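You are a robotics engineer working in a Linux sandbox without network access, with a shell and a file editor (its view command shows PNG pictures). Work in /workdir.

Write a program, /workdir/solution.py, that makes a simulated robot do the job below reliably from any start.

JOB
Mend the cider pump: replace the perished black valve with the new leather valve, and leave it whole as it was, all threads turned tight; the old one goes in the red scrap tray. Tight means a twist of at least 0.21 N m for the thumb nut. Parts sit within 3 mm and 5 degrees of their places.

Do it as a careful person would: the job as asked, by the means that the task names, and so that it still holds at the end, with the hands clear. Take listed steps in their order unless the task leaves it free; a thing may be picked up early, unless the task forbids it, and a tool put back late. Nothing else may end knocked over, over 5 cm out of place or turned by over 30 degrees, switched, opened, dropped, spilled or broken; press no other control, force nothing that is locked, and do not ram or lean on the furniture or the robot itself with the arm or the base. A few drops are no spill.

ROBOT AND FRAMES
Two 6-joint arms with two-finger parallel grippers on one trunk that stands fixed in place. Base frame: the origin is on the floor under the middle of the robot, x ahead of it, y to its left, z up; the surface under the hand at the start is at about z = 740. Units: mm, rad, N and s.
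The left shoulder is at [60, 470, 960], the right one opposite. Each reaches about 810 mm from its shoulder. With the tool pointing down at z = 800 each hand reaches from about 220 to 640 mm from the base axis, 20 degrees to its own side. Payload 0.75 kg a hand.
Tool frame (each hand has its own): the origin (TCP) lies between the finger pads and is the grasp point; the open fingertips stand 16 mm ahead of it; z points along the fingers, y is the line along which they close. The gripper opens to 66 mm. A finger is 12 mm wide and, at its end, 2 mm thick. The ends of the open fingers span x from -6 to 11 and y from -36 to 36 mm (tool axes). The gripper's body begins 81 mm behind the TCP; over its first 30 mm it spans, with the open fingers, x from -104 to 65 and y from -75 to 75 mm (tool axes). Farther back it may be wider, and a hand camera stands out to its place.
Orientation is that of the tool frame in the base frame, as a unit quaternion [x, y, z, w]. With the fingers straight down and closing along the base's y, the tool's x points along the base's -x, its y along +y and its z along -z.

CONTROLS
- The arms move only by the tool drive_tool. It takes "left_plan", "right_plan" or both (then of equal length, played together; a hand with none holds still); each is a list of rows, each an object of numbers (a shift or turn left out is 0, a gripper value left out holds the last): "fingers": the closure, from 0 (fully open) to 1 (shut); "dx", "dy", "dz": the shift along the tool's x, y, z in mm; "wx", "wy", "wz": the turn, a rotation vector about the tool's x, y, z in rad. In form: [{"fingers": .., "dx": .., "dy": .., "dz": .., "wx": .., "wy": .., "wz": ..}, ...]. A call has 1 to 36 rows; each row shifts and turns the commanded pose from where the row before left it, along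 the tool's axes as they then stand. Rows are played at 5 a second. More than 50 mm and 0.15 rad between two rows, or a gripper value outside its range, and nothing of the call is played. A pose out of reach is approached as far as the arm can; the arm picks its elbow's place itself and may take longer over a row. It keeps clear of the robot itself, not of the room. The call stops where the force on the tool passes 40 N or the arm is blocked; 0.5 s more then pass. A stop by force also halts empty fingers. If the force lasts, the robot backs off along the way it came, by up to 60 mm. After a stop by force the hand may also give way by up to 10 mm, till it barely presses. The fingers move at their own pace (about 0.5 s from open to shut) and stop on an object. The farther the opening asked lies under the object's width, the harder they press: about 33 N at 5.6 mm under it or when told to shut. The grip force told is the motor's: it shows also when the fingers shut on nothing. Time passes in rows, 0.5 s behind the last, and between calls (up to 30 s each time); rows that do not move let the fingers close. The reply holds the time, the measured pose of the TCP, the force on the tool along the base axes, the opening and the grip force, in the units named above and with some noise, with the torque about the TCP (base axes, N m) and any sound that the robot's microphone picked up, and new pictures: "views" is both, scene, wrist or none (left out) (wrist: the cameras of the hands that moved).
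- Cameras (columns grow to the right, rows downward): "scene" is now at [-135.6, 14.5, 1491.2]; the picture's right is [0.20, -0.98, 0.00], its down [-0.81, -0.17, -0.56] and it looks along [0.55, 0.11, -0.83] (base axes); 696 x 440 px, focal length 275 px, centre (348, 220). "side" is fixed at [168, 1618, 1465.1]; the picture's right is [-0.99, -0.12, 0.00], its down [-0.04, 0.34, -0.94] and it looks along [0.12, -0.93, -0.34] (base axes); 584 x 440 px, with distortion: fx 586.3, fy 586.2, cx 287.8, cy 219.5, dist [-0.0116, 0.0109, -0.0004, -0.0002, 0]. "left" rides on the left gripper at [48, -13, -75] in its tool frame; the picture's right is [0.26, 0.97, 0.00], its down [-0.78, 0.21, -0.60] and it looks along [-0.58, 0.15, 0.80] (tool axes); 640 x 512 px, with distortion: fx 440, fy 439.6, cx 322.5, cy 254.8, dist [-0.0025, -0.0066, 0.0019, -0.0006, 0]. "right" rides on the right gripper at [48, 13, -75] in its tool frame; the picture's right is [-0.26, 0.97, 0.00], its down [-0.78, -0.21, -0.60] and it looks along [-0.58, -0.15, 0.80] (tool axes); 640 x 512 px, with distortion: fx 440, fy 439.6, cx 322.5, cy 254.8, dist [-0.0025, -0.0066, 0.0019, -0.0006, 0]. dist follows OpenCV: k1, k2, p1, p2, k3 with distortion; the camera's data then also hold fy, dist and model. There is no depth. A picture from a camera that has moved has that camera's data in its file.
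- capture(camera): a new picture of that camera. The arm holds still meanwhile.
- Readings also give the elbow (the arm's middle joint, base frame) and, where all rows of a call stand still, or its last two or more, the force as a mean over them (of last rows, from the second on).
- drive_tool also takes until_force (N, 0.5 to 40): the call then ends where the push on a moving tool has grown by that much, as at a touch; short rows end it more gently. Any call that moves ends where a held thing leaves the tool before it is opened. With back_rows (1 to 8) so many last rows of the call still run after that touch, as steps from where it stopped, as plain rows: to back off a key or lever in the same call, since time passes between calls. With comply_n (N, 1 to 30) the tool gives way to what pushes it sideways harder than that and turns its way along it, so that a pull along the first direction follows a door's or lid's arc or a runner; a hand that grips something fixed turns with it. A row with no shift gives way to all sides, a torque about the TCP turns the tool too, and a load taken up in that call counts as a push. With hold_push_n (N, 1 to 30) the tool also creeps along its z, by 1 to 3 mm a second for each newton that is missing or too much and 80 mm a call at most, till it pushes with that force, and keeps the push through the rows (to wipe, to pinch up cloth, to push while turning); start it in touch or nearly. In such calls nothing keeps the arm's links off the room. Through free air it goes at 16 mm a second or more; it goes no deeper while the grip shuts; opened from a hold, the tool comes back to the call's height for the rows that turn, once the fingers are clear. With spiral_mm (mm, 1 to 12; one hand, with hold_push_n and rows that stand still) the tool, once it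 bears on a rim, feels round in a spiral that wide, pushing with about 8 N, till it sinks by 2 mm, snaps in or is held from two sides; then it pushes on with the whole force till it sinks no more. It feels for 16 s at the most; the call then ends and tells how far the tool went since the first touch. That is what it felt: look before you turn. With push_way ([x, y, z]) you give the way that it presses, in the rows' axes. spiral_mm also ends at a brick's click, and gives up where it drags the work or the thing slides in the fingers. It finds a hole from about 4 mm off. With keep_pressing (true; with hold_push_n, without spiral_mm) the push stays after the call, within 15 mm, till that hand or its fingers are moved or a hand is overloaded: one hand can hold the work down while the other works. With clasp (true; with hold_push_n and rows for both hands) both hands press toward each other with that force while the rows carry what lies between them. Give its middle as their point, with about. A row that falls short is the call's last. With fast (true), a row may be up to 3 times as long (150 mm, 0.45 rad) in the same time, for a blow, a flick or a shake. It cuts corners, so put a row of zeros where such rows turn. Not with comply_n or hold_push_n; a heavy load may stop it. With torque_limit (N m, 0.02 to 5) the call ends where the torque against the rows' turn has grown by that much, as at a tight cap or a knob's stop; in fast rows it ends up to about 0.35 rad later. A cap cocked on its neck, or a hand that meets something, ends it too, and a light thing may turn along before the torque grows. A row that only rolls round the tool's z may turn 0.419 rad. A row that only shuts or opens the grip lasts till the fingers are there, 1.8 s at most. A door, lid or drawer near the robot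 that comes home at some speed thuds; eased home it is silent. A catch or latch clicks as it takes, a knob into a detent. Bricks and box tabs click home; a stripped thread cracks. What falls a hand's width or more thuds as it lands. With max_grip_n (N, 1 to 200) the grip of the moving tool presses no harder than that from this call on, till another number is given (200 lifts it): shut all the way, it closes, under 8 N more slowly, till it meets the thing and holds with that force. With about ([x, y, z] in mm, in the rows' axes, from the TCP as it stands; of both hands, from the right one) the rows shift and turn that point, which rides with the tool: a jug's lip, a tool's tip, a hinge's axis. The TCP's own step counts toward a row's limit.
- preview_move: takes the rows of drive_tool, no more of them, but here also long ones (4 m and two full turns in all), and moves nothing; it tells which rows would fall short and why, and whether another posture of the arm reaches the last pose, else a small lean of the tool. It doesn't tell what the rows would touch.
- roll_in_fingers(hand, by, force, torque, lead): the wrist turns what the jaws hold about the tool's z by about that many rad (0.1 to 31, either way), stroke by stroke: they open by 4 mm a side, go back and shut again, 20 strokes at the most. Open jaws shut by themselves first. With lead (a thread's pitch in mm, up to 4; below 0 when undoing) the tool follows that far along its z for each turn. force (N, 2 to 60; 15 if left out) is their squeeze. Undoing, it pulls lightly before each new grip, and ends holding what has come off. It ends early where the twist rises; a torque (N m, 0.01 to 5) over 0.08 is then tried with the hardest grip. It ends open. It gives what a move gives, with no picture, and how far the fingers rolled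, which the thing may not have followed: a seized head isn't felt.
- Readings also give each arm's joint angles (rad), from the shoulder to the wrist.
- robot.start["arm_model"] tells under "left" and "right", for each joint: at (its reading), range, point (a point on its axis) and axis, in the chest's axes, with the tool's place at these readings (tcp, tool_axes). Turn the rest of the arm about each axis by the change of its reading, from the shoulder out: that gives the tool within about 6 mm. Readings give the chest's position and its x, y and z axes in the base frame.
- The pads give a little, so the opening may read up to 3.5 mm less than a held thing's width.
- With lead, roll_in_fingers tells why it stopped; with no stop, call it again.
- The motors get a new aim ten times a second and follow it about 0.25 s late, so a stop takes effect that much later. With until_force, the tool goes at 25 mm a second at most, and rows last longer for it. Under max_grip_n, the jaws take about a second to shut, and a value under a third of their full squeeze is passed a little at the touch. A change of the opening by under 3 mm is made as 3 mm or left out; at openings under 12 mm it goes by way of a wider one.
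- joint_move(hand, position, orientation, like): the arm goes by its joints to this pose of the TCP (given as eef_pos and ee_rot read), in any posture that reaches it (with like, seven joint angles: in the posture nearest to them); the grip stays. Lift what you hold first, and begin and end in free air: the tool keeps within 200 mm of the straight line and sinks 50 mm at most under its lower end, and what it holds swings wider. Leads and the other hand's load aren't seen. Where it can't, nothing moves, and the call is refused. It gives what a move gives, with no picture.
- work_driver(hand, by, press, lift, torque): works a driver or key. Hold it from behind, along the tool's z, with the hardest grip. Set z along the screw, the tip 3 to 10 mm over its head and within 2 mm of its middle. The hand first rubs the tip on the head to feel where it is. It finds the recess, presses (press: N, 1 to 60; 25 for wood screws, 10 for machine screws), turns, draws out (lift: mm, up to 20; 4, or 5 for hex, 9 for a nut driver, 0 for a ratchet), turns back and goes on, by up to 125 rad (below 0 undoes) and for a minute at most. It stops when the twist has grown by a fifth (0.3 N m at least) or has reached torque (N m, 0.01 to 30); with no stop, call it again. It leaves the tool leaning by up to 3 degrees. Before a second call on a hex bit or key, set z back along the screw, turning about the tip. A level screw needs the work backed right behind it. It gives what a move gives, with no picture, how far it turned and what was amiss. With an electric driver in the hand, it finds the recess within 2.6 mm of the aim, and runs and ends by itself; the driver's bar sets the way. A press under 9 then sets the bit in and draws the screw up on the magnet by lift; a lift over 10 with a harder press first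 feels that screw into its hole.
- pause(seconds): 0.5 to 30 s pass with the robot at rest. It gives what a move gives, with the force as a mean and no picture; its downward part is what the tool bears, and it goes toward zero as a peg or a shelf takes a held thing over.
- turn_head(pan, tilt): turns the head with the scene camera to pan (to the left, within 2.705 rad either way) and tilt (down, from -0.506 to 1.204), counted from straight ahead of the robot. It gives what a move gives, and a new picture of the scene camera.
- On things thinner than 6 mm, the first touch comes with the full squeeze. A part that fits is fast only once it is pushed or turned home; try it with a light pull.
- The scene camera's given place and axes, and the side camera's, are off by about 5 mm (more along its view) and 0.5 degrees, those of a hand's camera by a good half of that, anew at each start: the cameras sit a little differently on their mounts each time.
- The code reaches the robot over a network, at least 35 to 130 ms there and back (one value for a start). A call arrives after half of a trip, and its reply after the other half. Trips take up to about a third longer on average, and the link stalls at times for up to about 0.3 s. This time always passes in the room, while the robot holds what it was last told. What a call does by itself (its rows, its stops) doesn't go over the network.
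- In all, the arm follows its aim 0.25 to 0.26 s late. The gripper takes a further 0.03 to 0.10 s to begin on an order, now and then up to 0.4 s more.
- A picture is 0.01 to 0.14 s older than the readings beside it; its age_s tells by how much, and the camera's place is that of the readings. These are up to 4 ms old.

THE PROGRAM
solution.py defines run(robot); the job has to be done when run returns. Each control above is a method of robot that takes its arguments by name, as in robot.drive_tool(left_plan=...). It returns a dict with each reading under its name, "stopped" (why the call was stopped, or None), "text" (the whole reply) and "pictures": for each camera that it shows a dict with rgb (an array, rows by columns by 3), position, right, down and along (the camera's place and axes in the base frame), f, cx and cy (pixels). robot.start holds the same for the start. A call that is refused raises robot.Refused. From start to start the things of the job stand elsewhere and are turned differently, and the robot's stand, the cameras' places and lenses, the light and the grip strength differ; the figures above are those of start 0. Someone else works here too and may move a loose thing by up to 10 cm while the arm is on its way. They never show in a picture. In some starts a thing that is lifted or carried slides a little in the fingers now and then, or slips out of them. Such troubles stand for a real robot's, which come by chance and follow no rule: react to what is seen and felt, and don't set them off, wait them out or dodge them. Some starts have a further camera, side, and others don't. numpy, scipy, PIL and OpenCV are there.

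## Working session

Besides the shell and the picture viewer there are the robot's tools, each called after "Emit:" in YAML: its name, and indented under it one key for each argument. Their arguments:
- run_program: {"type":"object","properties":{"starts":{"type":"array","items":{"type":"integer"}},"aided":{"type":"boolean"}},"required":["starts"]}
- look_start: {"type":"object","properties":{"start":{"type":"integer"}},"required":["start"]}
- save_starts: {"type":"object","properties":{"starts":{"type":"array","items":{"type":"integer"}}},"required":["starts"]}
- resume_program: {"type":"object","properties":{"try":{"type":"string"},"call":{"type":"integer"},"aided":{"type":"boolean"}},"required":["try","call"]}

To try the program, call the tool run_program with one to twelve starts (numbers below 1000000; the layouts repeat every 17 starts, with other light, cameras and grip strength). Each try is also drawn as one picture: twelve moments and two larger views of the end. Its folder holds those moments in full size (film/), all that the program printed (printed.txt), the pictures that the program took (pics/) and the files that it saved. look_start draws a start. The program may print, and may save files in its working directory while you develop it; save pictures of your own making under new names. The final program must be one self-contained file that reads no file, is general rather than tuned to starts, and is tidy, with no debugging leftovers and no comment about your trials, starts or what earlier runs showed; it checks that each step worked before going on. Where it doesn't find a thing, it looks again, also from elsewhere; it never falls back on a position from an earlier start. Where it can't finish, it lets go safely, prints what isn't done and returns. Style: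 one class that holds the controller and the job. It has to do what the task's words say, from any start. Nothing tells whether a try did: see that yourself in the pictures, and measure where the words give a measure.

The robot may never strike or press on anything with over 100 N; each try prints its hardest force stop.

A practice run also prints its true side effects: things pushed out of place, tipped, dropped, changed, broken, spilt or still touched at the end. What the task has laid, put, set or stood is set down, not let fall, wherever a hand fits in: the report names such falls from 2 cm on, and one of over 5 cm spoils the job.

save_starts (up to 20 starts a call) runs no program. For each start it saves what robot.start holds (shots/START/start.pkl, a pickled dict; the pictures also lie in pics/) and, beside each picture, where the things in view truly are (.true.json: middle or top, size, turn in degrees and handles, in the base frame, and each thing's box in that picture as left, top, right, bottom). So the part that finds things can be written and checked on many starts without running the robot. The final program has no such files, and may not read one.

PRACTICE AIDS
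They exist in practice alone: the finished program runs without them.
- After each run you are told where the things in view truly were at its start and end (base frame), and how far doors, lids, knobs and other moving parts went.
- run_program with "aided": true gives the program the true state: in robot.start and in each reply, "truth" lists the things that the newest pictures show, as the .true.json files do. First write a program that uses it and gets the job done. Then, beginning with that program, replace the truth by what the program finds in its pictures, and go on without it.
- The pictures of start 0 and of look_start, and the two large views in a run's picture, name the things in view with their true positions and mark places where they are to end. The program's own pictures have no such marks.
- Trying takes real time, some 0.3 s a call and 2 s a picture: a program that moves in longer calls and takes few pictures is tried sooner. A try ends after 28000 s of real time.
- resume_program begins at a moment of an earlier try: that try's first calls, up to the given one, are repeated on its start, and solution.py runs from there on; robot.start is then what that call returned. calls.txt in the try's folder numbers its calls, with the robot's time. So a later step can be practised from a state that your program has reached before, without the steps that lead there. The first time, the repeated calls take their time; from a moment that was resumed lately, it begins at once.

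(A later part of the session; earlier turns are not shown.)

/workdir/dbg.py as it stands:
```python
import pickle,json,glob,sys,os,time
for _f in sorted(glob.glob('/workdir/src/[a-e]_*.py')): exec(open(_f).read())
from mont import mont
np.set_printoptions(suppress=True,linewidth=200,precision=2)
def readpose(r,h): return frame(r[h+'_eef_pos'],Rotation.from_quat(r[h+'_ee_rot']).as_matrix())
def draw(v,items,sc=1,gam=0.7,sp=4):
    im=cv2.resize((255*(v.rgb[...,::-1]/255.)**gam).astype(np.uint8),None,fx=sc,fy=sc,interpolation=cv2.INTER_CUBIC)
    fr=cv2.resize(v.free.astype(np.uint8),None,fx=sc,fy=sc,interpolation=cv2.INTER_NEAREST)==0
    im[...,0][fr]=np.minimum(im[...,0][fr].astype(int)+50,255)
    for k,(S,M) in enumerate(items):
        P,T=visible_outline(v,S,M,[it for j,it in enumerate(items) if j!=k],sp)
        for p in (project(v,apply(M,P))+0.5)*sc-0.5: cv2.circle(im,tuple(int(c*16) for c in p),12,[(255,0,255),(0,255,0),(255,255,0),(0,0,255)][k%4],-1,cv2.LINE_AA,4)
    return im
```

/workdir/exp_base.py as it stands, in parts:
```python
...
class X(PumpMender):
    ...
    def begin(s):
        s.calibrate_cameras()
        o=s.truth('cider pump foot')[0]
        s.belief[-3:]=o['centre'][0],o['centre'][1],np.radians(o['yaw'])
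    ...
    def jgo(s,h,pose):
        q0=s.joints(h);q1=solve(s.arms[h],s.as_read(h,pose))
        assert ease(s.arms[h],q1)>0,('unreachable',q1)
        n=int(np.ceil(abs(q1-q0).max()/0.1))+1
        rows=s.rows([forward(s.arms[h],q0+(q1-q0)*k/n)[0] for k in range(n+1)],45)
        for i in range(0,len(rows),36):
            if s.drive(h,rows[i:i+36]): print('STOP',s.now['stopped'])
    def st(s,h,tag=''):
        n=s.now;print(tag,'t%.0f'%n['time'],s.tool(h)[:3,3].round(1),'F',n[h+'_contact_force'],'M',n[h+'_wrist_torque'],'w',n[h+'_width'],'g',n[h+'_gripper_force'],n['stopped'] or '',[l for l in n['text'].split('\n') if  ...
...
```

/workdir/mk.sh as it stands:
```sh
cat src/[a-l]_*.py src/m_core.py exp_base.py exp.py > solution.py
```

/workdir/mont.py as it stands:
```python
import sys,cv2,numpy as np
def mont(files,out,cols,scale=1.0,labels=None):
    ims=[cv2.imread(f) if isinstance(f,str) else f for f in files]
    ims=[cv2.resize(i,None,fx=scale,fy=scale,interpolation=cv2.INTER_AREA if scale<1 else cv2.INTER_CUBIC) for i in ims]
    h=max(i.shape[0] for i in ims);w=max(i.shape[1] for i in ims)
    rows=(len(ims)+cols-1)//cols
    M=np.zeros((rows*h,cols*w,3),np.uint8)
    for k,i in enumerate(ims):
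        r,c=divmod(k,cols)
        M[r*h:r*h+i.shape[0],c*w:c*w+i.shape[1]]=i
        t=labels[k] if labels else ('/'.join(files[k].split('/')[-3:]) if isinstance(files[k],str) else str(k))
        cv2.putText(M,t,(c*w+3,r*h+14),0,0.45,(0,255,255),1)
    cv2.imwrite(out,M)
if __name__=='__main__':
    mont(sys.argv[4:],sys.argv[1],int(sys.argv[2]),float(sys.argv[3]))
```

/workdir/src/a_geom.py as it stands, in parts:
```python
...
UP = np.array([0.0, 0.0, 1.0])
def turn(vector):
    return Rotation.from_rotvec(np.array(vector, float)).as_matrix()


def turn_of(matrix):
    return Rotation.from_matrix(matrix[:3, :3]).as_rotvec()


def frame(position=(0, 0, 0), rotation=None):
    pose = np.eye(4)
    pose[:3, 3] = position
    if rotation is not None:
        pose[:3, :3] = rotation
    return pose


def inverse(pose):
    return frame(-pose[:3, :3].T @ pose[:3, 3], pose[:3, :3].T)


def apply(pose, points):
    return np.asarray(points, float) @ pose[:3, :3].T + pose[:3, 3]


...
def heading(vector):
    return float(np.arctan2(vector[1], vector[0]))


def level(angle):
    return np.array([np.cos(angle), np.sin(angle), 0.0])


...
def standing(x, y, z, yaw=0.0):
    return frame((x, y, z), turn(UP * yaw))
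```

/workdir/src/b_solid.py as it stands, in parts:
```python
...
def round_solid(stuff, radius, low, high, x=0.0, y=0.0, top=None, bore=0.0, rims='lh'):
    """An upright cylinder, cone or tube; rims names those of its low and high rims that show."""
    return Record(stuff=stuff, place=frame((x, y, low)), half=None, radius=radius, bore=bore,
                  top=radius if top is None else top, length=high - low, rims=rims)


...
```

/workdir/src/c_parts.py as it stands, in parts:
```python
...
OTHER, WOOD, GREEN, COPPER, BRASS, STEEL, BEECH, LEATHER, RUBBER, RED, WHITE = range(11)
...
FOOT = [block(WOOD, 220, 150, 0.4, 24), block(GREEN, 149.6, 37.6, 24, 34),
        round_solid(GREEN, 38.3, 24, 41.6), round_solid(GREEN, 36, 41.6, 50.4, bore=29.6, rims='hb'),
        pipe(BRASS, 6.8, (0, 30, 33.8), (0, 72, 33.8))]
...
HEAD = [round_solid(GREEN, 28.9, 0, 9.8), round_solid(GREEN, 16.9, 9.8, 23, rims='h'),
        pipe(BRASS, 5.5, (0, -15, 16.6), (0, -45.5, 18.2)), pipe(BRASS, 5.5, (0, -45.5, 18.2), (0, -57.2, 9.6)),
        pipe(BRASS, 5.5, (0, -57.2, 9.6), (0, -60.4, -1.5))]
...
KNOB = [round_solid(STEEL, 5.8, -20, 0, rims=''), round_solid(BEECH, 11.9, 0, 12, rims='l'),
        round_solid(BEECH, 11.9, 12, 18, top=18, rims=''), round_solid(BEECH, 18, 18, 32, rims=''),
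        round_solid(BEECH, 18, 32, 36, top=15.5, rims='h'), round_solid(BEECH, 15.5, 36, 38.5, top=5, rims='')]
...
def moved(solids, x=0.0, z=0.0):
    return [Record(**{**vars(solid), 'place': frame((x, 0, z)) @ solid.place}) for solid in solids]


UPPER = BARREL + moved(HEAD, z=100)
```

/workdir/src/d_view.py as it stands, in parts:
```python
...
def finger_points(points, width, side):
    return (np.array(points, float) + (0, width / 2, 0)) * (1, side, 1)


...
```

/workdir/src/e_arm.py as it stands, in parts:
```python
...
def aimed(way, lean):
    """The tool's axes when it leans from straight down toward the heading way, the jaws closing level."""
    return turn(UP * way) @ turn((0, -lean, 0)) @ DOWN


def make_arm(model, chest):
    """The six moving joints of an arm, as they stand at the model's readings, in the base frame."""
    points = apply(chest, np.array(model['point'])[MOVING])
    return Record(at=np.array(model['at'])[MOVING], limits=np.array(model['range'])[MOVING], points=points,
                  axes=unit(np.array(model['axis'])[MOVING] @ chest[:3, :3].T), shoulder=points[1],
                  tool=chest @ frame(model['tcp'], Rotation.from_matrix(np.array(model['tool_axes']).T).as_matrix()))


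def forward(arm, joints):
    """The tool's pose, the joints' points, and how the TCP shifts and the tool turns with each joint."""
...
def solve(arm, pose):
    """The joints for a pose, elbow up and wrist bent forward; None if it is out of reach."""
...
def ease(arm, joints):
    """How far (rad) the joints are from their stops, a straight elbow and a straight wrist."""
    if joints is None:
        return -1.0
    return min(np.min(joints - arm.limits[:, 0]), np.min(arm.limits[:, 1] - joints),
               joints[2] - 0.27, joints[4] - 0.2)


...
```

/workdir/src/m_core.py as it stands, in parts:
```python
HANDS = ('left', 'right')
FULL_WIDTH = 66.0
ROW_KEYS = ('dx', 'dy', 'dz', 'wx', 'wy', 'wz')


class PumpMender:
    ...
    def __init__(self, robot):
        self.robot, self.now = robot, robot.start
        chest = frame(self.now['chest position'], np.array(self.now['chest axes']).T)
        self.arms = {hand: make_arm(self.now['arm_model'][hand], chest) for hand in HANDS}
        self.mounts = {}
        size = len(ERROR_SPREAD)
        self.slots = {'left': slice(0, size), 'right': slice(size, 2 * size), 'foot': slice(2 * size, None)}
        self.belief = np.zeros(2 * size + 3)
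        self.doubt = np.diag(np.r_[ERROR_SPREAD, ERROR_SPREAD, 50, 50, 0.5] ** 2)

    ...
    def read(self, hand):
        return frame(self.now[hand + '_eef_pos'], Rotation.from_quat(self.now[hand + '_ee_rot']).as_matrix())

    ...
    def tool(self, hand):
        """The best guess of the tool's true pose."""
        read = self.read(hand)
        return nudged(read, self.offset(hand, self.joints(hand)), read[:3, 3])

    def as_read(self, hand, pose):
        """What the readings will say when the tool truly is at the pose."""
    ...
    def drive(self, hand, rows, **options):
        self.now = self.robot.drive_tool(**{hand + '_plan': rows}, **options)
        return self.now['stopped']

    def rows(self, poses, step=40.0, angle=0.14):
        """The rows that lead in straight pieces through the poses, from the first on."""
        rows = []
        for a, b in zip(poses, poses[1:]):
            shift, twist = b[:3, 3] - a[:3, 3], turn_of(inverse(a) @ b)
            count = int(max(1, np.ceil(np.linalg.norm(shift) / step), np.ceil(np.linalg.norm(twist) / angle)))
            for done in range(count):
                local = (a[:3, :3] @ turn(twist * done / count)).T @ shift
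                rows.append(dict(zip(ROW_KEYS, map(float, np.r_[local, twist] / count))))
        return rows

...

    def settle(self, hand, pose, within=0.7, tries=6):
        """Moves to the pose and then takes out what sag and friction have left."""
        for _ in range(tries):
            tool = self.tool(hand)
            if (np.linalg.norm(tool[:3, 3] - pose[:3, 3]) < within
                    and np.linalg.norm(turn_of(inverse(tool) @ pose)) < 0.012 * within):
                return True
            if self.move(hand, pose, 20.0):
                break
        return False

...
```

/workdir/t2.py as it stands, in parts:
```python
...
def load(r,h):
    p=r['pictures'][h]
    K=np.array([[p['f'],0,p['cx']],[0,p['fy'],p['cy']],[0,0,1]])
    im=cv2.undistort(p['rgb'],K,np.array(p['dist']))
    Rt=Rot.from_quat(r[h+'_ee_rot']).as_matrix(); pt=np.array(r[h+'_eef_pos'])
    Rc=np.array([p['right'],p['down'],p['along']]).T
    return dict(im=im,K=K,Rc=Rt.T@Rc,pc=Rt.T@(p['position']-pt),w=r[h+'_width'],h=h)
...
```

View /workdir/v/m1.png

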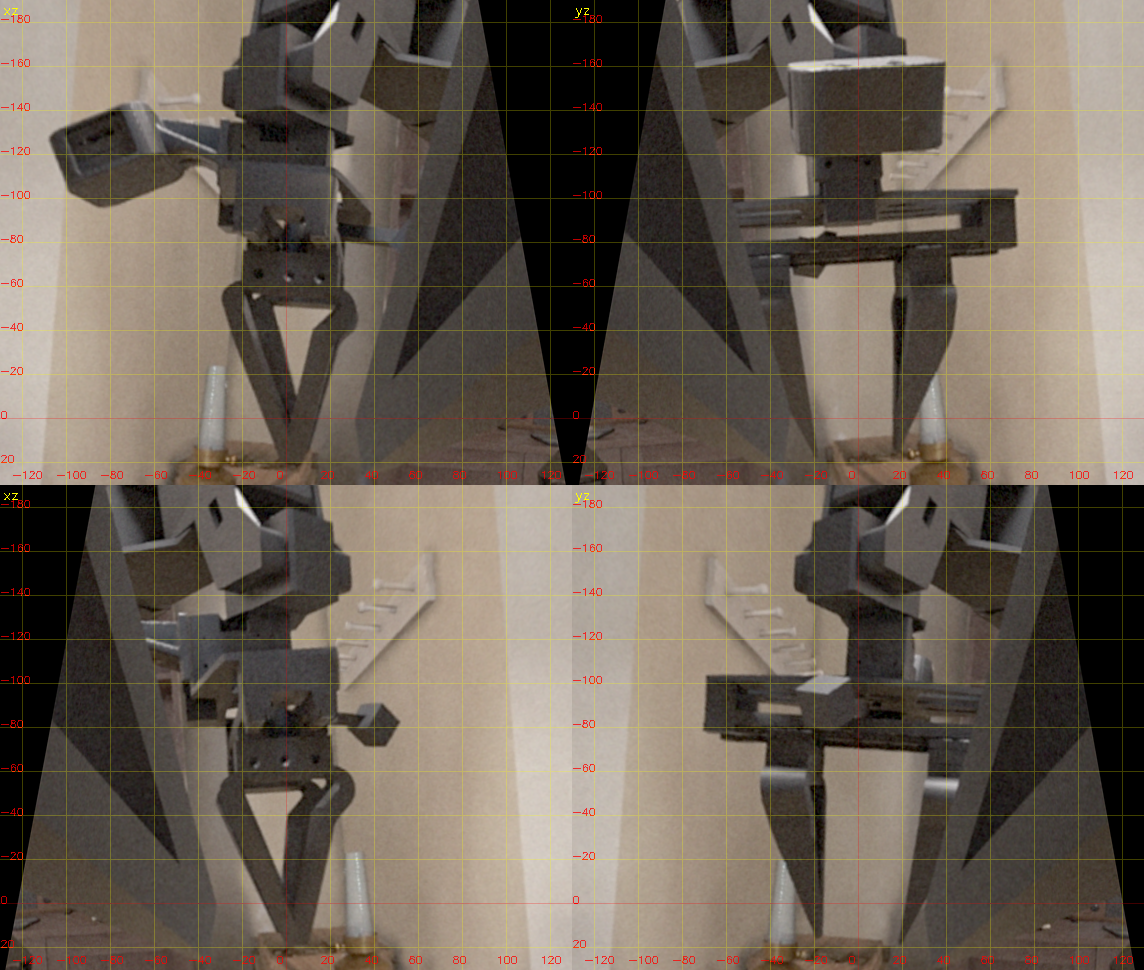

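```bash
cd /workdir; cat >> src/b_solid.py <<'E'


def distance(solids, pose, points):
    """How far each point lies outside the solids."""
    local, least = apply(inverse(pose), points), np.full(len(points), np.inf)
    for solid in solids:
        at = (local - solid.place[:3, 3]) @ solid.place[:3, :3]
        if solid.half is not None:
            beyond = np.abs(at) - solid.half
        else:
            across = np.hypot(at[:, 0], at[:, 1])
            radius = solid.radius + (solid.top - solid.radius) * np.clip(at[:, 2] / solid.length, 0, 1)
            beyond = np.column_stack([np.maximum(across - radius, (solid.bore or -np.inf) - across),
                                      np.abs(at[:, 2] - solid.length / 2) - solid.length / 2])
        least = np.minimum(least, np.linalg.norm(np.maximum(beyond, 0), axis=1) + np.minimum(beyond.max(1), 0))
    return least


def skin(solids, spacing):
    """Points all over the solids' faces, the stuff at each and the face's outward normal."""
    found = []
    for solid in solids:
        if solid.half is not None:
            grid = np.stack(np.meshgrid(*[np.linspace(-half, half, int(2 * half / spacing) + 2)
                                          for half in solid.half]), -1).reshape(-1, 3)
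            local = grid[(np.abs(grid) >= solid.half).any(1)]
        else:
            rings = [(solid.radius + (solid.top - solid.radius) * share, solid.length * share)
                     for share in np.linspace(0, 1, int(solid.length / spacing) + 2)]
            rings += [(radius, z) for outer, z in ((solid.radius, 0), (solid.top, solid.length))
                      for radius in np.arange(outer - spacing, solid.bore, -spacing)]
            local = np.array([level(angle) * radius + UP * z for radius, z in rings
                              for angle in np.linspace(0, 2 * np.pi, int(6.3 * radius / spacing) + 3)[1:]])
        found.append(apply(solid.place, local))
    return np.vstack(found)
E
sed -i 's/Points all over the solids. faces, the stuff at each and the face.s outward normal./Points all over the faces of the solids./' src/b_solid.py
cat > src/f_body.py <<'E'

# ---------------------------------------------------------------- the room that a hand takes up

# Cross sections of a finger along the tool's z: z, least and most x, least and most y beyond the half opening.
FINGER_SECTIONS = np.array([(-76, -21, 21, 0, 24), (-62, -27, 28, 4, 24), (-46, -27, 28, 5, 23),
                            (-20, -15, 19, 3, 14), (0, -8, 13, 1, 6.5), (16.4, -2, 8, 0, 1.5)], float)
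HAND_BOXES = [((-21, -75, -104), (21, 75, -74)), ((-104, -27, -142), (-50, 27, -88)), ((-50, -20, -136), (-21, 20, -96)),
              ((21, -28, -95), (62, 28, -66)), ((-32, -32, -225), (32, 32, -104))]
HAND_SKIN = skin([Record(place=frame(np.add(low, high) / 2), half=np.subtract(high, low) / 2)
                  for low, high in HAND_BOXES], 9.0)


def finger_skin():
    points = []
    for z in np.linspace(FINGER_SECTIONS[0, 0], FINGER_SECTIONS[-1, 0], 19):
        x0, x1, y0, y1 = (np.interp(z, FINGER_SECTIONS[:, 0], column) for column in FINGER_SECTIONS.T[1:])
        points += [(x, y, z) for x in np.linspace(x0, x1, int((x1 - x0) / 6) + 2) for y in (y0, y1)]
        points += [(x, (y0 + y1) / 2, z) for x in (x0, x1)]
    return np.array(points)


FINGER_SKIN = finger_skin()


def hand_skin(width):
    return np.vstack([HAND_SKIN] + [finger_points(FINGER_SKIN, width, side) for side in (-1, 1)])
E
sed -i 's/\[a-e\]/[a-l]/' dbg.py
cat > lay.py <<'E'
from dbg import *
def layout(i):
    S=pickle.load(open(f'/workdir/shots/{i}/start.pkl','rb'));T={}
    for f in glob.glob(f'/workdir/shots/{i}/pics/*.true.json'):
        d=json.load(open(f))
        for o in (d if isinstance(d,list) else d['things']):
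            if 'centre' in o: T[o['name']]=o
    chest=frame(S['chest position'],np.array(S['chest axes']).T)
    arms={h:make_arm(S['arm_model'][h],chest) for h in ('left','right')}
    o=T['cider pump foot'];return S,T,arms,standing(o['centre'][0],o['centre'][1],740,np.radians(o['yaw']))
E
cat > t10.py <<'E'
from lay import *
PUMP=FOOT+moved(UPPER,z=46)+moved(KNOB,z=186)
CAGE=[round_solid(STEEL,24,0,27)]
def room(S,F,pose,w):
    p=apply(pose,hand_skin(w));q=p[np.linalg.norm(p[:,:2]-F[:2,3],axis=1)<170];q=q[q[:,2]<1000]
    return min(distance(S,F,q).min() if len(q) else 50,p[:,2].min()-740)
F0=standing(0,0,740)
A=np.arange(-31,32)*.1
NR={l:np.array([room(PUMP,F0,frame((-58,0,740+176-7*l),aimed(a,l)),36) for a in A]) for l in (0,.12,.24,.36,.48,.6,.72)}
for l in NR: print('nut',l,''.join(str(int(np.clip(r,0,9))) for r in NR[l]))
UR={l:np.array([min(room(FOOT+moved(HEAD,z=146)+moved(KNOB,z=186),F0,frame((0,0,740+z),aimed(1.57+a,l)),66),room(FOOT,F0,frame((0,0,740+z),aimed(1.57+a,l)),66)) for a in A]) for l,z in ((1.,112),(1.2,112),(1.4,112),(1.57,112),(1.571,104))}
for l in UR: print('unit',l,''.join(str(int(np.clip(r,0,9))) for r in UR[l]))
VR={l:np.array([room(FOOT[1:2]+FOOT[5:],F0,frame((0,0,740+66),aimed(1.57+a,l)),40) for a in A]) for l in (0,.12,.24,.36,.48,.6,.72,.84,1.,1.2)}
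for l in VR: print('valve',l,''.join(str(int(np.clip(r,0,9))) for r in VR[l]))
for i in range(17):
    S,T,arms,F=layout(i);yaw=heading(F[:3,0]);out='%2d %s %4.0f |'%(i,F[:2,3].round(),np.degrees(yaw))
    for h,sx in (('left',-1),('right',1)):
        best=[]
        for l in NR:
            ok=np.array([NR[l][k]>2.5 and ease(arms[h],solve(arms[h],frame(apply(F,(58*sx,0,176)),aimed(yaw+a+(sx>0)*np.pi,l))))>.12 for k,a in enumerate(A)])
            ok&=abs(A)<1.7
            n=max([len(s) for s in ''.join(map(str,ok*1)).split('0')]);best.append(max(n-1,0))
        out+=' '+','.join('%2d'%b for b in best)+' |'
    for R,z in ((UR,112),(VR,66)):
      for h in ('left','right'):
        c=[(min(ease(arms[h],solve(arms[h],frame(apply(F,(0,0,z)),aimed(yaw+1.57+a,l)))),.5),l,a) for l in R for k,a in enumerate(A) if R[l][k]>6 and abs(a)<1.5]
        e,l,a=max(c,key=lambda c:c[0]-.05*abs(c[2])-.05*c[1]);out+=' %5.2f l%.1f a%4.1f'%(e,l,a)
      out+=' |'
    print(out)
E
time python3 t10.py
```

```text
nut 0 777654200000000110000000247777777777742000000011000000002456777
nut 0.12 666310000000000000000003456666666666654300000000000000000013666
nut 0.24 331000000000000000000223345666666666543322000000000000000000133
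nut 0.36 000000000000000000000112334566666665433211000000000000000000000
nut 0.48 000000000000000000000011234566666665432110000000000000000000000
nut 0.6 000000000000000000000000123566666665321000000000000000000000000
nut 0.72 000000000000000000000000113456666654311000000000000000000000000
unit 1.0 200000000000000000000000000000000000000000000000000000000000002
unit 1.2 950000000000000000000000000001010100000000000000000000000000059
unit 1.4 996200000001310001130000000045444440000000032100013100000002599
unit 1.57 997300000047755445686200000148999851000002686544557740000003799
unit 1.571 112100000047654444567200000148999851000002765444456740000002211
valve 0 000012377200000000000049523000000000325940000000000002673210000
valve 0.12 000010003200000000000023000000000000000320000000000002300010000
valve 0.24 000010000000000000000000000000000000000000000000000000000010000
valve 0.36 000000000000000000000000000000020000000000000000000000000000000
valve 0.48 930000000000000000000000000000595000000000000000000000000000039
valve 0.6 996100000000000000000000000038999930000000000000000000000001699
valve 0.72 999640000000000000000000001579999975100000000000000000000046999
valve 0.84 999741000000000000000000003589999985300000000000000000000147999
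valve 1.0 999852000000000000000000003699999996300000000000000000000258999
valve 1.2 999983000000000000000000015999999999510000000000000000000389999
 0 [391.  52.] -109 | 12,16,18,14,12,10,10 | 12,16,18,14,12,10,10 |  0.37 l1.6 a 0.2  0.12 l1.6 a 1.1 |  0.50 l0.7 a 0.3  0.22 l0.7 a 0.3 |
 1 [463.  55.]  -62 | 12,16,18,14,12,10, 6 |  0, 0, 0, 1, 2, 3, 3 |  0.15 l1.6 a-0.2  0.25 l1.6 a 0.1 |  0.38 l0.7 a-0.3  0.29 l0.7 a 0.0 |
 2 [397.  36.] -105 | 12,16,18,14,12,10,10 | 12,16,18,14,12,10,10 |  0.35 l1.6 a 0.1  0.09 l1.6 a 0.2 |  0.50 l0.6 a 0.2  0.30 l0.7 a 0.3 |
 3 [403. -72.]  -61 |  0,16,18,14,12,10,10 | 12,16,18,14,12,10,10 |  0.27 l1.6 a-1.1  0.36 l1.6 a 1.2 |  0.01 l1.0 a-0.4  0.50 l1.0 a-0.3 |
 4 [394.  75.]  -79 | 12,16,18,14,12,10, 8 |  0, 8,13,12,11,10,10 |  0.37 l1.6 a-0.2  0.28 l1.6 a 1.2 |  0.50 l0.5 a 0.0  0.34 l0.7 a 0.3 |
 5 [375.  69.]  -59 | 12,16,18,14,12,10, 3 |  0, 4, 9, 8, 8, 7, 7 |  0.23 l1.6 a-0.2  0.29 l1.6 a 0.0 |  0.50 l0.6 a-0.2  0.37 l0.6 a 0.0 |
 6 [405.  74.]  -64 | 12,16,18,14,12,10, 5 |  0, 0, 6, 6, 6, 6, 6 |  0.26 l1.6 a-0.2  0.27 l1.6 a 0.2 |  0.50 l0.6 a-0.2  0.34 l0.7 a 0.1 |
 7 [376.  72.] -129 | 12,16,18,14,12,10,10 | 12,16,18,14,12,10,10 |  0.37 l1.6 a-1.1  0.30 l1.6 a 1.3 |  0.50 l0.0 a 0.8 -1.00 l0.5 a 0.0 |
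 8 [413.  61.]  -77 | 12,16,18,14,12,10, 8 |  0, 7,12,11,10,10,10 |  0.32 l1.6 a-0.2  0.24 l1.6 a 0.2 |  0.50 l0.6 a-0.1  0.35 l0.8 a 0.2 |
 9 [377. 117.]  -83 | 12,16,18,14,12,10, 9 |  0, 0, 8,10,10,10,10 |  0.37 l1.6 a 0.0  0.23 l1.6 a 1.3 |  0.50 l0.5 a 0.0  0.25 l1.0 a 0.4 |
10 [357. -36.]  -87 | 12,16,18,14,12,10, 8 | 12,16,18,14,12,10, 9 |  0.23 l1.6 a-0.2  0.37 l1.6 a 0.1 |  0.42 l0.7 a-0.3  0.50 l0.5 a 0.0 |
11 [388.  95.]  -73 | 12,16,18,14,12,10, 7 |  0, 0, 8, 8, 9, 8, 9 |  0.37 l1.6 a-0.2  0.26 l1.6 a 1.1 |  0.50 l0.5 a 0.0  0.31 l0.7 a 0.3 |
12 [378.  32.]  -63 | 12,16,18,14,12,10, 4 | 12,16,16,13,11,10,10 |  0.18 l1.6 a-0.2  0.33 l1.6 a 0.0 |  0.44 l0.7 a-0.3  0.43 l0.5 a 0.0 |
13 [419. -34.]  -44 | 12,16,18,14,12,10,10 | 12,16,12, 9, 7, 6, 5 |  0.31 l1.6 a-1.3  0.22 l1.6 a 1.1 | -1.00 l0.5 a 0.0  0.39 l1.0 a-0.4 |
14 [407.  73.]  -70 | 12,16,18,14,12,10, 6 |  0, 0, 8, 8, 8, 8, 8 |  0.30 l1.6 a-0.2  0.26 l1.6 a 0.2 |  0.50 l0.6 a-0.1  0.34 l0.7 a 0.2 |
15 [422. 108.] -119 | 12,16,18,14,12,10,10 |  0, 0, 9,14,12,10,10 |  0.37 l1.6 a-1.1  0.20 l1.6 a 1.2 |  0.49 l0.0 a-0.8 -1.00 l0.5 a 0.0 |
16 [309.  69.] -130 | 12,16,18,14,12,10,10 | 12,16,18,14,12,10, 6 |  0.38 l1.6 a-1.3  0.33 l1.6 a 1.3 |  0.50 l0.0 a-0.8  0.11 l0.0 a-0.8 |
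real	0m5.361s
user	0m5.088s
sys	0m0.197s
```

```bash
cd /workdir; cat > t10.py <<'E'
from lay import *
PUMP=FOOT+moved(UPPER,z=46)+moved(KNOB,z=186)
def room(S,F,pose,w):
    p=apply(pose,hand_skin(w));q=p[np.linalg.norm(p[:,:2]-F[:2,3],axis=1)<170];q=q[q[:,2]<1000]
    return min(distance(S,F,q).min() if len(q) else 50,p[:,2].min()-740)
F0=standing(0,0,740)
A=np.arange(-31,32)*.1
NR={l:np.array([room(PUMP,F0,frame((-58,0,740+178),aimed(a,l)),36) for a in A]) for l in (0,.12,.24,.36,.48,.6,.72,.84,.96,1.1,1.25)}
for l in NR: print('nut %.2f'%l,''.join(str(int(np.clip(r,0,9))) for r in NR[l]))
for i in (1,4,5,6,8,9,11,14,15,3):
    S,T,arms,F=layout(i);yaw=heading(F[:3,0]);out='%2d %s %4.0f |'%(i,F[:2,3].round(),np.degrees(yaw))
    for h,sx in (('left',1),('right',1)):
        best=[]
        for l in NR:
            ok=np.array([NR[l][k]>2.5 and ease(arms[h],solve(arms[h],frame(apply(F,(58*sx,0,178)),aimed(yaw+a+(sx>0)*np.pi,l))))>.12 for k,a in enumerate(A)])
            n=max([len(s) for s in ''.join(map(str,ok*1)).split('0')]);best.append(max(n-1,0))
        out+=' '+','.join('%2d'%b for b in best)+' |'
    print(out)
E
time python3 t10.py
```

```text
nut 0.00 888875200000000110000000258888888888852000000011000000002578888
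nut 0.12 887420000000000111000014678888888888876410000111000000000024788
nut 0.24 552000000000000122001356777777777777777653100221000000000000255
nut 0.36 000000000000000122234456677777777777776654432221000000000000000
nut 0.48 000000000000001223444445677777777777776544444322100000000000000
nut 0.60 000000000000001334444444567777777777765444444433100000000000000
nut 0.72 000000000000002344444444556788888887655444444443200000000000000
nut 0.84 000000000000002455555555556789999987655555555554200000000000000
nut 0.96 000000000000014666666666666789999987666666666666410000000000000
nut 1.10 000000000000026877777777778899999998877777777778620000000000000
nut 1.25 000000000000148999999999999999999999999999999999500000000000000
 1 [463.  55.]  -62 |  0, 0, 0, 0, 0, 0, 0, 0, 0, 1, 0 |  0, 0, 0, 6,11,14,14,10, 8, 8,10 |
 4 [394.  75.]  -79 |  8, 3, 2, 2, 5, 5, 5, 6, 6, 6, 6 |  0, 8,14,17,20,22,22,11,11,11,12 |
 5 [375.  69.]  -59 |  6, 3, 2, 0, 1, 2, 2, 2, 2, 3, 2 |  0, 4,10,13,17,18,18,11,10,11,11 |
 6 [405.  74.]  -64 |  6, 3, 2, 0, 1, 2, 2, 3, 3, 3, 3 |  0, 0, 6,11,15,17,17,11,10, 9,11 |
 8 [413.  61.]  -77 |  0, 3, 2, 0, 2, 3, 3, 4, 4, 5, 4 |  0, 6,13,16,19,21,21,11,11,11,11 |
 9 [377. 117.]  -83 |  9,11,13,12,11,11,10,10, 9,10, 9 |  0, 0, 9,15,19,21,21,11, 9, 9,10 |
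11 [388.  95.]  -73 |  7, 9, 5, 4, 6, 6, 6, 6, 6, 6, 6 |  0, 0, 9,13,18,19,20,11,10,10,11 |
14 [407.  73.]  -70 |  7, 3, 2, 0, 2, 3, 3, 4, 3, 4, 4 |  0, 0, 9,13,17,19,19,11,10,10,12 |
15 [422. 108.] -119 | 12,16,19,16,17,16,16,15,14,16,15 |  0, 0, 9,17,21,23,23,10, 9,10,10 |
 3 [403. -72.]  -61 |  0, 0, 0, 0, 0, 0, 0, 0, 0, 0, 0 | 12,16,20,24,26,25,19,17,16,17,16 |
real	0m2.714s
user	0m2.835s
sys	0m0.048s
```

```bash
cd /workdir
python3 - <<'E'
s=open('src/m_core.py').read()
a=s.index("    def rows(self");b=s.index("    def settle(")
s=s[:a]+'''    def follow(self, hand, poses, step=35.0, angle=0.12, **options):
        """Leads the readings through the poses, taking up each joint's play as it reverses."""
        arm, before = self.arms[hand], self.slack[hand]
        aims, slack = [self.read(hand)], before
        last = solve(arm, aims[0])
        for pose in between(aims + poses, step, angle)[1:]:
            joints = solve(arm, pose)
            if joints is not None:
                slack, last = np.clip(slack + (joints - last) / (0.2 * PLAY), -1, 1), joints
                pose = forward(arm, joints + PLAY * (slack - before))[0]
            aims.append(pose)
        rows = rows_through(between(aims, 48.0, 0.44 if options.get('fast') else 0.145))
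        for first in range(0, len(rows), 36):
            if self.drive(hand, rows[first:first + 36], **options):
                self.slack[hand] = np.zeros(6)
                return self.now['stopped']
        self.slack[hand] = np.clip(slack + (last - solve(arm, self.read(hand))) / PLAY, -1, 1)
        return None

    def move(self, hand, *poses, **options):
        return self.follow(hand, [self.as_read(hand, pose) for pose in poses], **options)

'''+s[b:]
s=s.replace("if self.move(hand, pose, 20.0):","if self.move(hand, pose, step=20.0):")
s=s.replace("        self.mounts = {}\n","        self.mounts = {}\n        self.slack = {hand: np.zeros(6) for hand in HANDS}\n")
s=s.replace("ROW_KEYS = ('dx', 'dy', 'dz', 'wx', 'wy', 'wz')\n","")
open('src/m_core.py','w').write(s)
open('src/e_arm.py','a').write('''

PLAY = np.array([0.003, 0.009, 0.005, 0.003, 0.004, 0.004])  # how far each joint trails its aim (rad)


def between(poses, step, angle):
    """The poses with so many more between them that no piece is longer than the step and the angle."""
    dense = poses[:1]
    for a, b in zip(poses, poses[1:]):
        shift, twist = b[:3, 3] - a[:3, 3], turn_of(inverse(a) @ b)
        count = int(max(1, np.ceil(np.linalg.norm(shift) / step), np.ceil(np.linalg.norm(twist) / angle)))
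        dense += [frame(a[:3, 3] + shift * share, a[:3, :3] @ turn(twist * share))
                  for share in np.arange(1, count + 1) / count]
    return dense


def rows_through(poses):
    steps = [inverse(a) @ b for a, b in zip(poses, poses[1:])]
    return [dict(zip(('dx', 'dy', 'dz', 'wx', 'wy', 'wz'), map(float, np.r_[step[:3, 3], turn_of(step)])))
            for step in steps]
''')
s=open('exp_base.py').read()
a=s.index("        rows=s.rows([forward");b=s.index("    def st(")
s=s[:a]+"        if s.follow(h,[forward(s.arms[h],q0+(q1-q0)*k/n)[0] for k in range(1,n+1)],45,.14): print('STOP',s.now['stopped'])\n"+s[b:]
open('exp_base.py','w').write(s)
E
cat > exp.py <<'E'
RESUME=None
def job(x):
    global PLAY
    x.begin();R=[];rg=np.random.default_rng(1);P0=PLAY.copy()
    for h,p,way,lean in (('right',(420,-150,1050),1.2,.4),('left',(380,200,1000),-1.3,0.),('left',(400,250,950),.1,.8)):
        x.jgo(h,frame(p,aimed(way,lean)));arm=x.arms[h]
        for sc in (1e-3,1.):
            PLAY=P0*sc;E=[]
            for k in range(6):
                g=frame(p+rg.normal(size=3)*12,aimed(way+rg.normal()*.15,lean));e=[]
                for it in range(3):
                    q0=solve(arm,x.read(h));s0=x.slack[h].copy();x.move(h,g);e.append(x.tool(h)[:3,3]-g[:3,3])
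                    R.append((h,sc,it,q0,solve(arm,g),solve(arm,x.read(h)),s0,x.slack[h].copy()))
                E.append(e)
            E=np.array(E);print(h,lean,sc,'xy',np.sqrt((E[...,:2]**2).sum(-1).mean(0)),'z',np.sqrt((E[...,2]**2).mean(0)))
    x.keep['R']=R
E
sh mk.sh
```

```text
(no output)
```

Emit:
run_program:
  starts: [9,3,5]

```text
start 9: the program crashed; ended at 0 s after 0 calls; force stops 0; side effects: none; picture: runs/015_start9/film.png
truly, at the start (base frame, mm): cider pump foot middle [377.0, 117.0, 822.0], turned -83.0 degrees; new leather valve middle [450.0, 490.0, 753.0], turned -90.0 degrees; copper barrel middle [377.0, 117.0, 836.0], turned -83.0 degrees; pump plunger middle [377.0, 117.0, 875.0], turned -83.0 degrees; pump head middle [359.0, 115.0, 899.0], turned -83.0 degrees; thumb nut middle [371.0, 174.0, 905.0], turned -83.0 degrees; thumb nut middle [384.0, 59.0, 905.0], turned -83.0 degrees; plunger grip middle [377.0, 117.0, 946.0], turned -83.0 degrees; red scrap tray top [514.0, -104.0, 744.0], turned -76.0 degrees; white spares dish middle [450.0, 490.0, 746.0], turned -90.0 degrees; pump leaflet middle [694.0, 260.0, 873.0], turned -79.0 degrees; red scrap tray middle [514.0, -104.0, 752.0], turned -76.0 degrees
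truly, at the end (base frame, mm): cider pump foot middle [377.0, 117.0, 822.0], turned -83.0 degrees; new leather valve middle [450.0, 490.0, 753.0], turned -90.0 degrees; copper barrel middle [377.0, 117.0, 836.0], turned -83.0 degrees; pump plunger middle [377.0, 117.0, 875.0], turned -83.0 degrees; pump head middle [359.0, 115.0, 899.0], turned -83.0 degrees; thumb nut middle [371.0, 174.0, 905.0], turned -83.0 degrees; thumb nut middle [384.0, 59.0, 905.0], turned -83.0 degrees; plunger grip middle [377.0, 117.0, 946.0], turned -83.0 degrees; red scrap tray top [514.0, -104.0, 744.0], turned -76.0 degrees; white spares dish middle [450.0, 490.0, 746.0], turned -90.0 degrees; pump leaflet middle [694.0, 260.0, 873.0], turned -79.0 degrees; red scrap tray middle [514.0, -104.0, 752.0], turned -76.0 degrees
Traceback (most recent call last):
  File "solution.py", line 744, in run
    try: job(x)
         ~~~^^^
  File "solution.py", line 749, in job
    x.begin();R=[];rg=np.random.default_rng(1);P0=PLAY.copy()
    ~~~~~~~^^
  File "solution.py", line 721, in begin
    o=s.truth('cider pump foot')[0]
      ~~~~~~~^^^^^^^^^^^^^^^^^^^
  File "solution.py", line 718, in truth
    return [o for o in s.robot.start['truth'] if o['name']==name and 'centre' in o]
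                       ~~~~~~~~~~~~~^^^^^^^^^
KeyError: 'truth'

start 3: the program crashed; ended at 0 s after 0 calls; force stops 0; side effects: none; picture: runs/015_start3/film.png
truly, at the start (base frame, mm): cider pump foot middle [403.0, -72.0, 822.0], turned -61.0 degrees; new leather valve middle [453.0, 282.0, 753.0], turned -88.0 degrees; copper barrel middle [403.0, -72.0, 836.0], turned -61.0 degrees; pump plunger middle [403.0, -73.0, 875.0], turned -61.0 degrees; pump head middle [387.0, -81.0, 899.0], turned -60.0 degrees; thumb nut middle [374.0, -22.0, 905.0], turned -60.0 degrees; thumb nut middle [432.0, -123.0, 905.0], turned -61.0 degrees; plunger grip middle [403.0, -73.0, 946.0], turned -61.0 degrees; red scrap tray top [457.0, -309.0, 744.0], turned -90.0 degrees; red scrap tray middle [457.0, -309.0, 752.0], turned -90.0 degrees; white spares dish middle [453.0, 282.0, 746.0], turned -88.0 degrees
truly, at the end (base frame, mm): cider pump foot middle [403.0, -72.0, 822.0], turned -61.0 degrees; new leather valve middle [453.0, 282.0, 753.0], turned -88.0 degrees; copper barrel middle [403.0, -72.0, 836.0], turned -61.0 degrees; pump plunger middle [403.0, -73.0, 875.0], turned -61.0 degrees; pump head middle [387.0, -81.0, 899.0], turned -60.0 degrees; thumb nut middle [374.0, -22.0, 905.0], turned -60.0 degrees; thumb nut middle [432.0, -123.0, 905.0], turned -61.0 degrees; plunger grip middle [403.0, -73.0, 946.0], turned -61.0 degrees; red scrap tray top [457.0, -309.0, 744.0], turned -90.0 degrees; red scrap tray middle [457.0, -309.0, 752.0], turned -90.0 degrees; white spares dish middle [453.0, 282.0, 746.0], turned -88.0 degrees
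Traceback (most recent call last):
  File "solution.py", line 744, in run
    try: job(x)
         ~~~^^^
  File "solution.py", line 749, in job
    x.begin();R=[];rg=np.random.default_rng(1);P0=PLAY.copy()
    ~~~~~~~^^
  File "solution.py", line 721, in begin
    o=s.truth('cider pump foot')[0]
      ~~~~~~~^^^^^^^^^^^^^^^^^^^
  File "solution.py", line 718, in truth
    return [o for o in s.robot.start['truth'] if o['name']==name and 'centre' in o]
                       ~~~~~~~~~~~~~^^^^^^^^^
KeyError: 'truth'

start 5: the program crashed; ended at 0 s after 0 calls; force stops 0; side effects: none; picture: runs/015_start5/film.png
truly, at the start (base frame, mm): cider pump foot middle [375.0, 69.0, 822.0], turned -59.0 degrees; new leather valve middle [405.0, 363.0, 753.0], turned -94.0 degrees; copper barrel middle [375.0, 69.0, 836.0], turned -59.0 degrees; pump plunger middle [375.0, 69.0, 875.0], turned -59.0 degrees; pump head middle [359.0, 60.0, 899.0], turned -59.0 degrees; thumb nut middle [345.0, 119.0, 905.0], turned -59.0 degrees; thumb nut middle [405.0, 19.0, 905.0], turned -59.0 degrees; plunger grip middle [375.0, 69.0, 946.0], turned -59.0 degrees; red scrap tray top [439.0, -249.0, 744.0], turned -77.0 degrees; red scrap tray middle [439.0, -249.0, 752.0], turned -77.0 degrees
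truly, at the end (base frame, mm): cider pump foot middle [375.0, 69.0, 822.0], turned -59.0 degrees; new leather valve middle [405.0, 363.0, 753.0], turned -94.0 degrees; copper barrel middle [375.0, 69.0, 836.0], turned -59.0 degrees; pump plunger middle [375.0, 69.0, 875.0], turned -59.0 degrees; pump head middle [359.0, 60.0, 899.0], turned -59.0 degrees; thumb nut middle [345.0, 119.0, 905.0], turned -59.0 degrees; thumb nut middle [405.0, 19.0, 905.0], turned -59.0 degrees; plunger grip middle [375.0, 69.0, 946.0], turned -59.0 degrees; red scrap tray top [439.0, -249.0, 744.0], turned -77.0 degrees; red scrap tray middle [439.0, -249.0, 752.0], turned -77.0 degrees
Traceback (most recent call last):
  File "solution.py", line 744, in run
    try: job(x)
         ~~~^^^
  File "solution.py", line 749, in job
    x.begin();R=[];rg=np.random.default_rng(1);P0=PLAY.copy()
    ~~~~~~~^^
  File "solution.py", line 721, in begin
    o=s.truth('cider pump foot')[0]
      ~~~~~~~^^^^^^^^^^^^^^^^^^^
  File "solution.py", line 718, in truth
    return [o for o in s.robot.start['truth'] if o['name']==name and 'centre' in o]
                       ~~~~~~~~~~~~~^^^^^^^^^
KeyError: 'truth'
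```

Emit:
run_program:
  starts: [9,5]
  aided: true

```text
start 9: the program ran to its end; ended at 112 s after 111 calls; force stops 0; side effects: none; picture: runs/016_start9/film.png
truly, at the start (base frame, mm): cider pump foot middle [377.0, 117.0, 822.0], turned -83.0 degrees; new leather valve middle [450.0, 490.0, 753.0], turned -90.0 degrees; copper barrel middle [377.0, 117.0, 836.0], turned -83.0 degrees; pump plunger middle [377.0, 117.0, 875.0], turned -83.0 degrees; pump head middle [359.0, 115.0, 899.0], turned -83.0 degrees; thumb nut middle [371.0, 174.0, 905.0], turned -83.0 degrees; thumb nut middle [384.0, 59.0, 905.0], turned -83.0 degrees; plunger grip middle [377.0, 117.0, 946.0], turned -83.0 degrees; red scrap tray top [514.0, -104.0, 744.0], turned -76.0 degrees; white spares dish middle [450.0, 490.0, 746.0], turned -90.0 degrees; pump leaflet middle [694.0, 260.0, 873.0], turned -79.0 degrees; red scrap tray middle [514.0, -104.0, 752.0], turned -76.0 degrees
truly, at the end (base frame, mm): cider pump foot middle [377.0, 117.0, 822.0], turned -83.0 degrees; new leather valve middle [450.0, 490.0, 753.0], turned -90.0 degrees; copper barrel middle [377.0, 117.0, 836.0], turned -83.0 degrees; pump plunger middle [377.0, 117.0, 875.0], turned -83.0 degrees; pump head middle [359.0, 115.0, 899.0], turned -83.0 degrees; thumb nut middle [371.0, 174.0, 905.0], turned -83.0 degrees; thumb nut middle [384.0, 59.0, 905.0], turned -83.0 degrees; plunger grip middle [377.0, 117.0, 946.0], turned -83.0 degrees; red scrap tray top [514.0, -104.0, 744.0], turned -76.0 degrees; white spares dish middle [450.0, 490.0, 746.0], turned -90.0 degrees; pump leaflet middle [694.0, 260.0, 873.0], turned -79.0 degrees; red scrap tray middle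 [514.0, -104.0, 752.0], turned -76.0 degrees
right 0.4 0.001 xy [2.82 1.71 1.02] z [4.34 1.52 2.47]
right 0.4 1.0 xy [2.88 1.74 1.29] z [2.8  1.73 0.98]
left 0.0 0.001 xy [3.01 0.72 1.3 ] z [6.52 2.89 1.17]
left 0.0 1.0 xy [1.83 0.63 0.91] z [3.23 1.2  1.53]
left 0.8 0.001 xy [2.95 0.79 1.38] z [5.02 0.75 1.57]
left 0.8 1.0 xy [1.07 1.29 0.99] z [2.36 2.79 0.71]

start 5: the program ran to its end; ended at 104 s after 111 calls; force stops 0; side effects: none; picture: runs/016_start5/film.png
truly, at the start (base frame, mm): cider pump foot middle [375.0, 69.0, 822.0], turned -59.0 degrees; new leather valve middle [405.0, 363.0, 753.0], turned -94.0 degrees; copper barrel middle [375.0, 69.0, 836.0], turned -59.0 degrees; pump plunger middle [375.0, 69.0, 875.0], turned -59.0 degrees; pump head middle [359.0, 60.0, 899.0], turned -59.0 degrees; thumb nut middle [345.0, 119.0, 905.0], turned -59.0 degrees; thumb nut middle [405.0, 19.0, 905.0], turned -59.0 degrees; plunger grip middle [375.0, 69.0, 946.0], turned -59.0 degrees; red scrap tray top [439.0, -249.0, 744.0], turned -77.0 degrees; red scrap tray middle [439.0, -249.0, 752.0], turned -77.0 degrees
truly, at the end (base frame, mm): cider pump foot middle [375.0, 69.0, 822.0], turned -59.0 degrees; new leather valve middle [405.0, 363.0, 753.0], turned -94.0 degrees; copper barrel middle [375.0, 69.0, 836.0], turned -59.0 degrees; pump plunger middle [375.0, 69.0, 875.0], turned -59.0 degrees; pump head middle [359.0, 60.0, 899.0], turned -59.0 degrees; thumb nut middle [345.0, 119.0, 905.0], turned -59.0 degrees; thumb nut middle [405.0, 19.0, 905.0], turned -59.0 degrees; plunger grip middle [375.0, 69.0, 946.0], turned -59.0 degrees; red scrap tray top [439.0, -249.0, 744.0], turned -77.0 degrees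; white spares dish middle [405.0, 363.0, 746.0], turned -94.0 degrees; red scrap tray middle [439.0, -249.0, 752.0], turned -77.0 degrees; pump leaflet middle [661.0, 80.0, 873.0], turned -97.0 degrees
right 0.4 0.001 xy [2.46 0.68 1.06] z [5.15 2.1  1.89]
right 0.4 1.0 xy [1.91 0.98 1.53] z [1.92 0.39 0.8 ]
left 0.0 0.001 xy [2.68 1.31 1.25] z [6.48 2.91 1.32]
left 0.0 1.0 xy [1.11 1.16 1.08] z [1.46 1.08 0.54]
left 0.8 0.001 xy [3.09 1.16 1.2 ] z [4.95 0.65 1.32]
left 0.8 1.0 xy [1.7  1.35 1.1 ] z [1.52 1.2  0.61]
```

```bash
cd /workdir; cat > t9.py <<'E'
from dbg import *
rows=[]
for run in ('016_start9','016_start5'):
  R=pickle.load(open('runs/'+run+'/log.pkl','rb'))['keep']['R']
  for sc in (1e-3,1):
    r=[e for e in R if e[1]==sc and e[2]>0];ims=[]
    for j in range(6):
        im=np.full((220,220,3),255,np.uint8);S=8000
        for k in range(-6,7): c=(200,200,200) if k else (0,0,0);cv2.line(im,(110+16*k,0),(110+16*k,220),c);cv2.line(im,(0,110+16*k),(220,110+16*k),c)
        for e in r: cv2.circle(im,(int(110+S*(e[4]-e[3])[j]),int(110-S*(e[5]-e[3])[j])),2,(0,0,255) if e[0]=='left' else (255,0,0),-1)
        ims.append(im)
    rows.append(np.hstack(ims))
cv2.imwrite('v/m1.png',np.vstack(rows))
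E
python3 t9.py
```

```text
(no output)
```

View /workdir/v/m1.png

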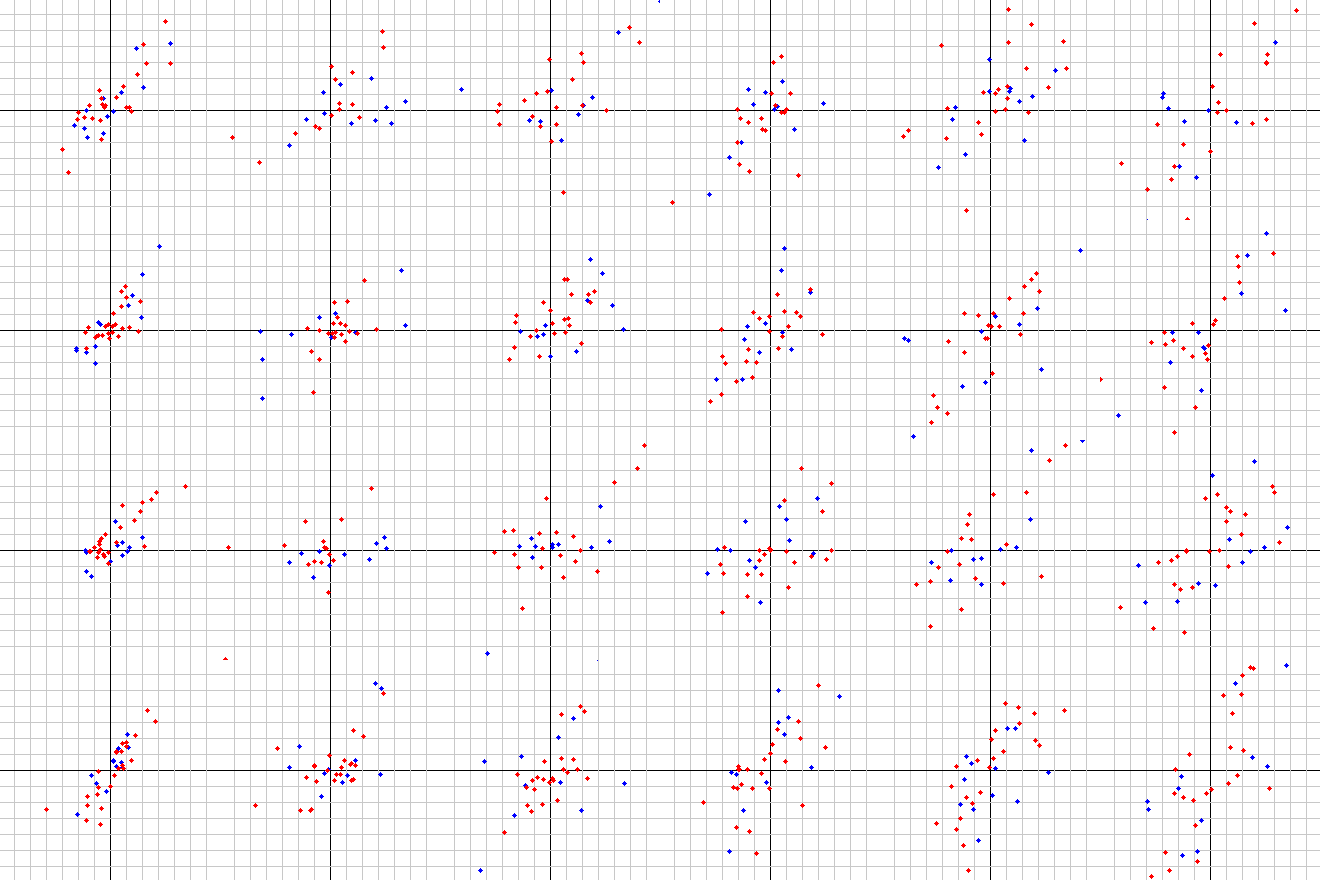

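```bash
cd /workdir; cat > exp.py <<'E'
RESUME=None
def job(x):
    global PLAY
    x.begin();R=[];rg=np.random.default_rng(1);P0=PLAY.copy()
    for h,p,way,lean in (('right',(420,-150,1050),1.2,.4),('left',(380,200,1000),-1.3,0.)):
        x.jgo(h,frame(p,aimed(way,lean)));arm=x.arms[h]
        for k in range(3):
            g=frame(p+rg.normal(size=3)*12,aimed(way+rg.normal()*.15,lean));x.move(h,g);e=[x.tool(h)[:3,3]-g[:3,3]]
            for it in range(3): x.robot.pause(seconds=.5);x.drive(h,[{}]);e.append(x.tool(h)[:3,3]-g[:3,3])
            for it in range(8): x.drive(h,[{'dx':.3 if k==0 else 0,'dy':.3 if k==1 else 0,'dz':.3 if k==2 else 0},{},{}]);e.append(x.tool(h)[:3,3]-g[:3,3])
            print(h,k);print((np.array(e)@g[:3,:3]).T.round(1))
E
sh mk.sh
```

```text
(no output)
```

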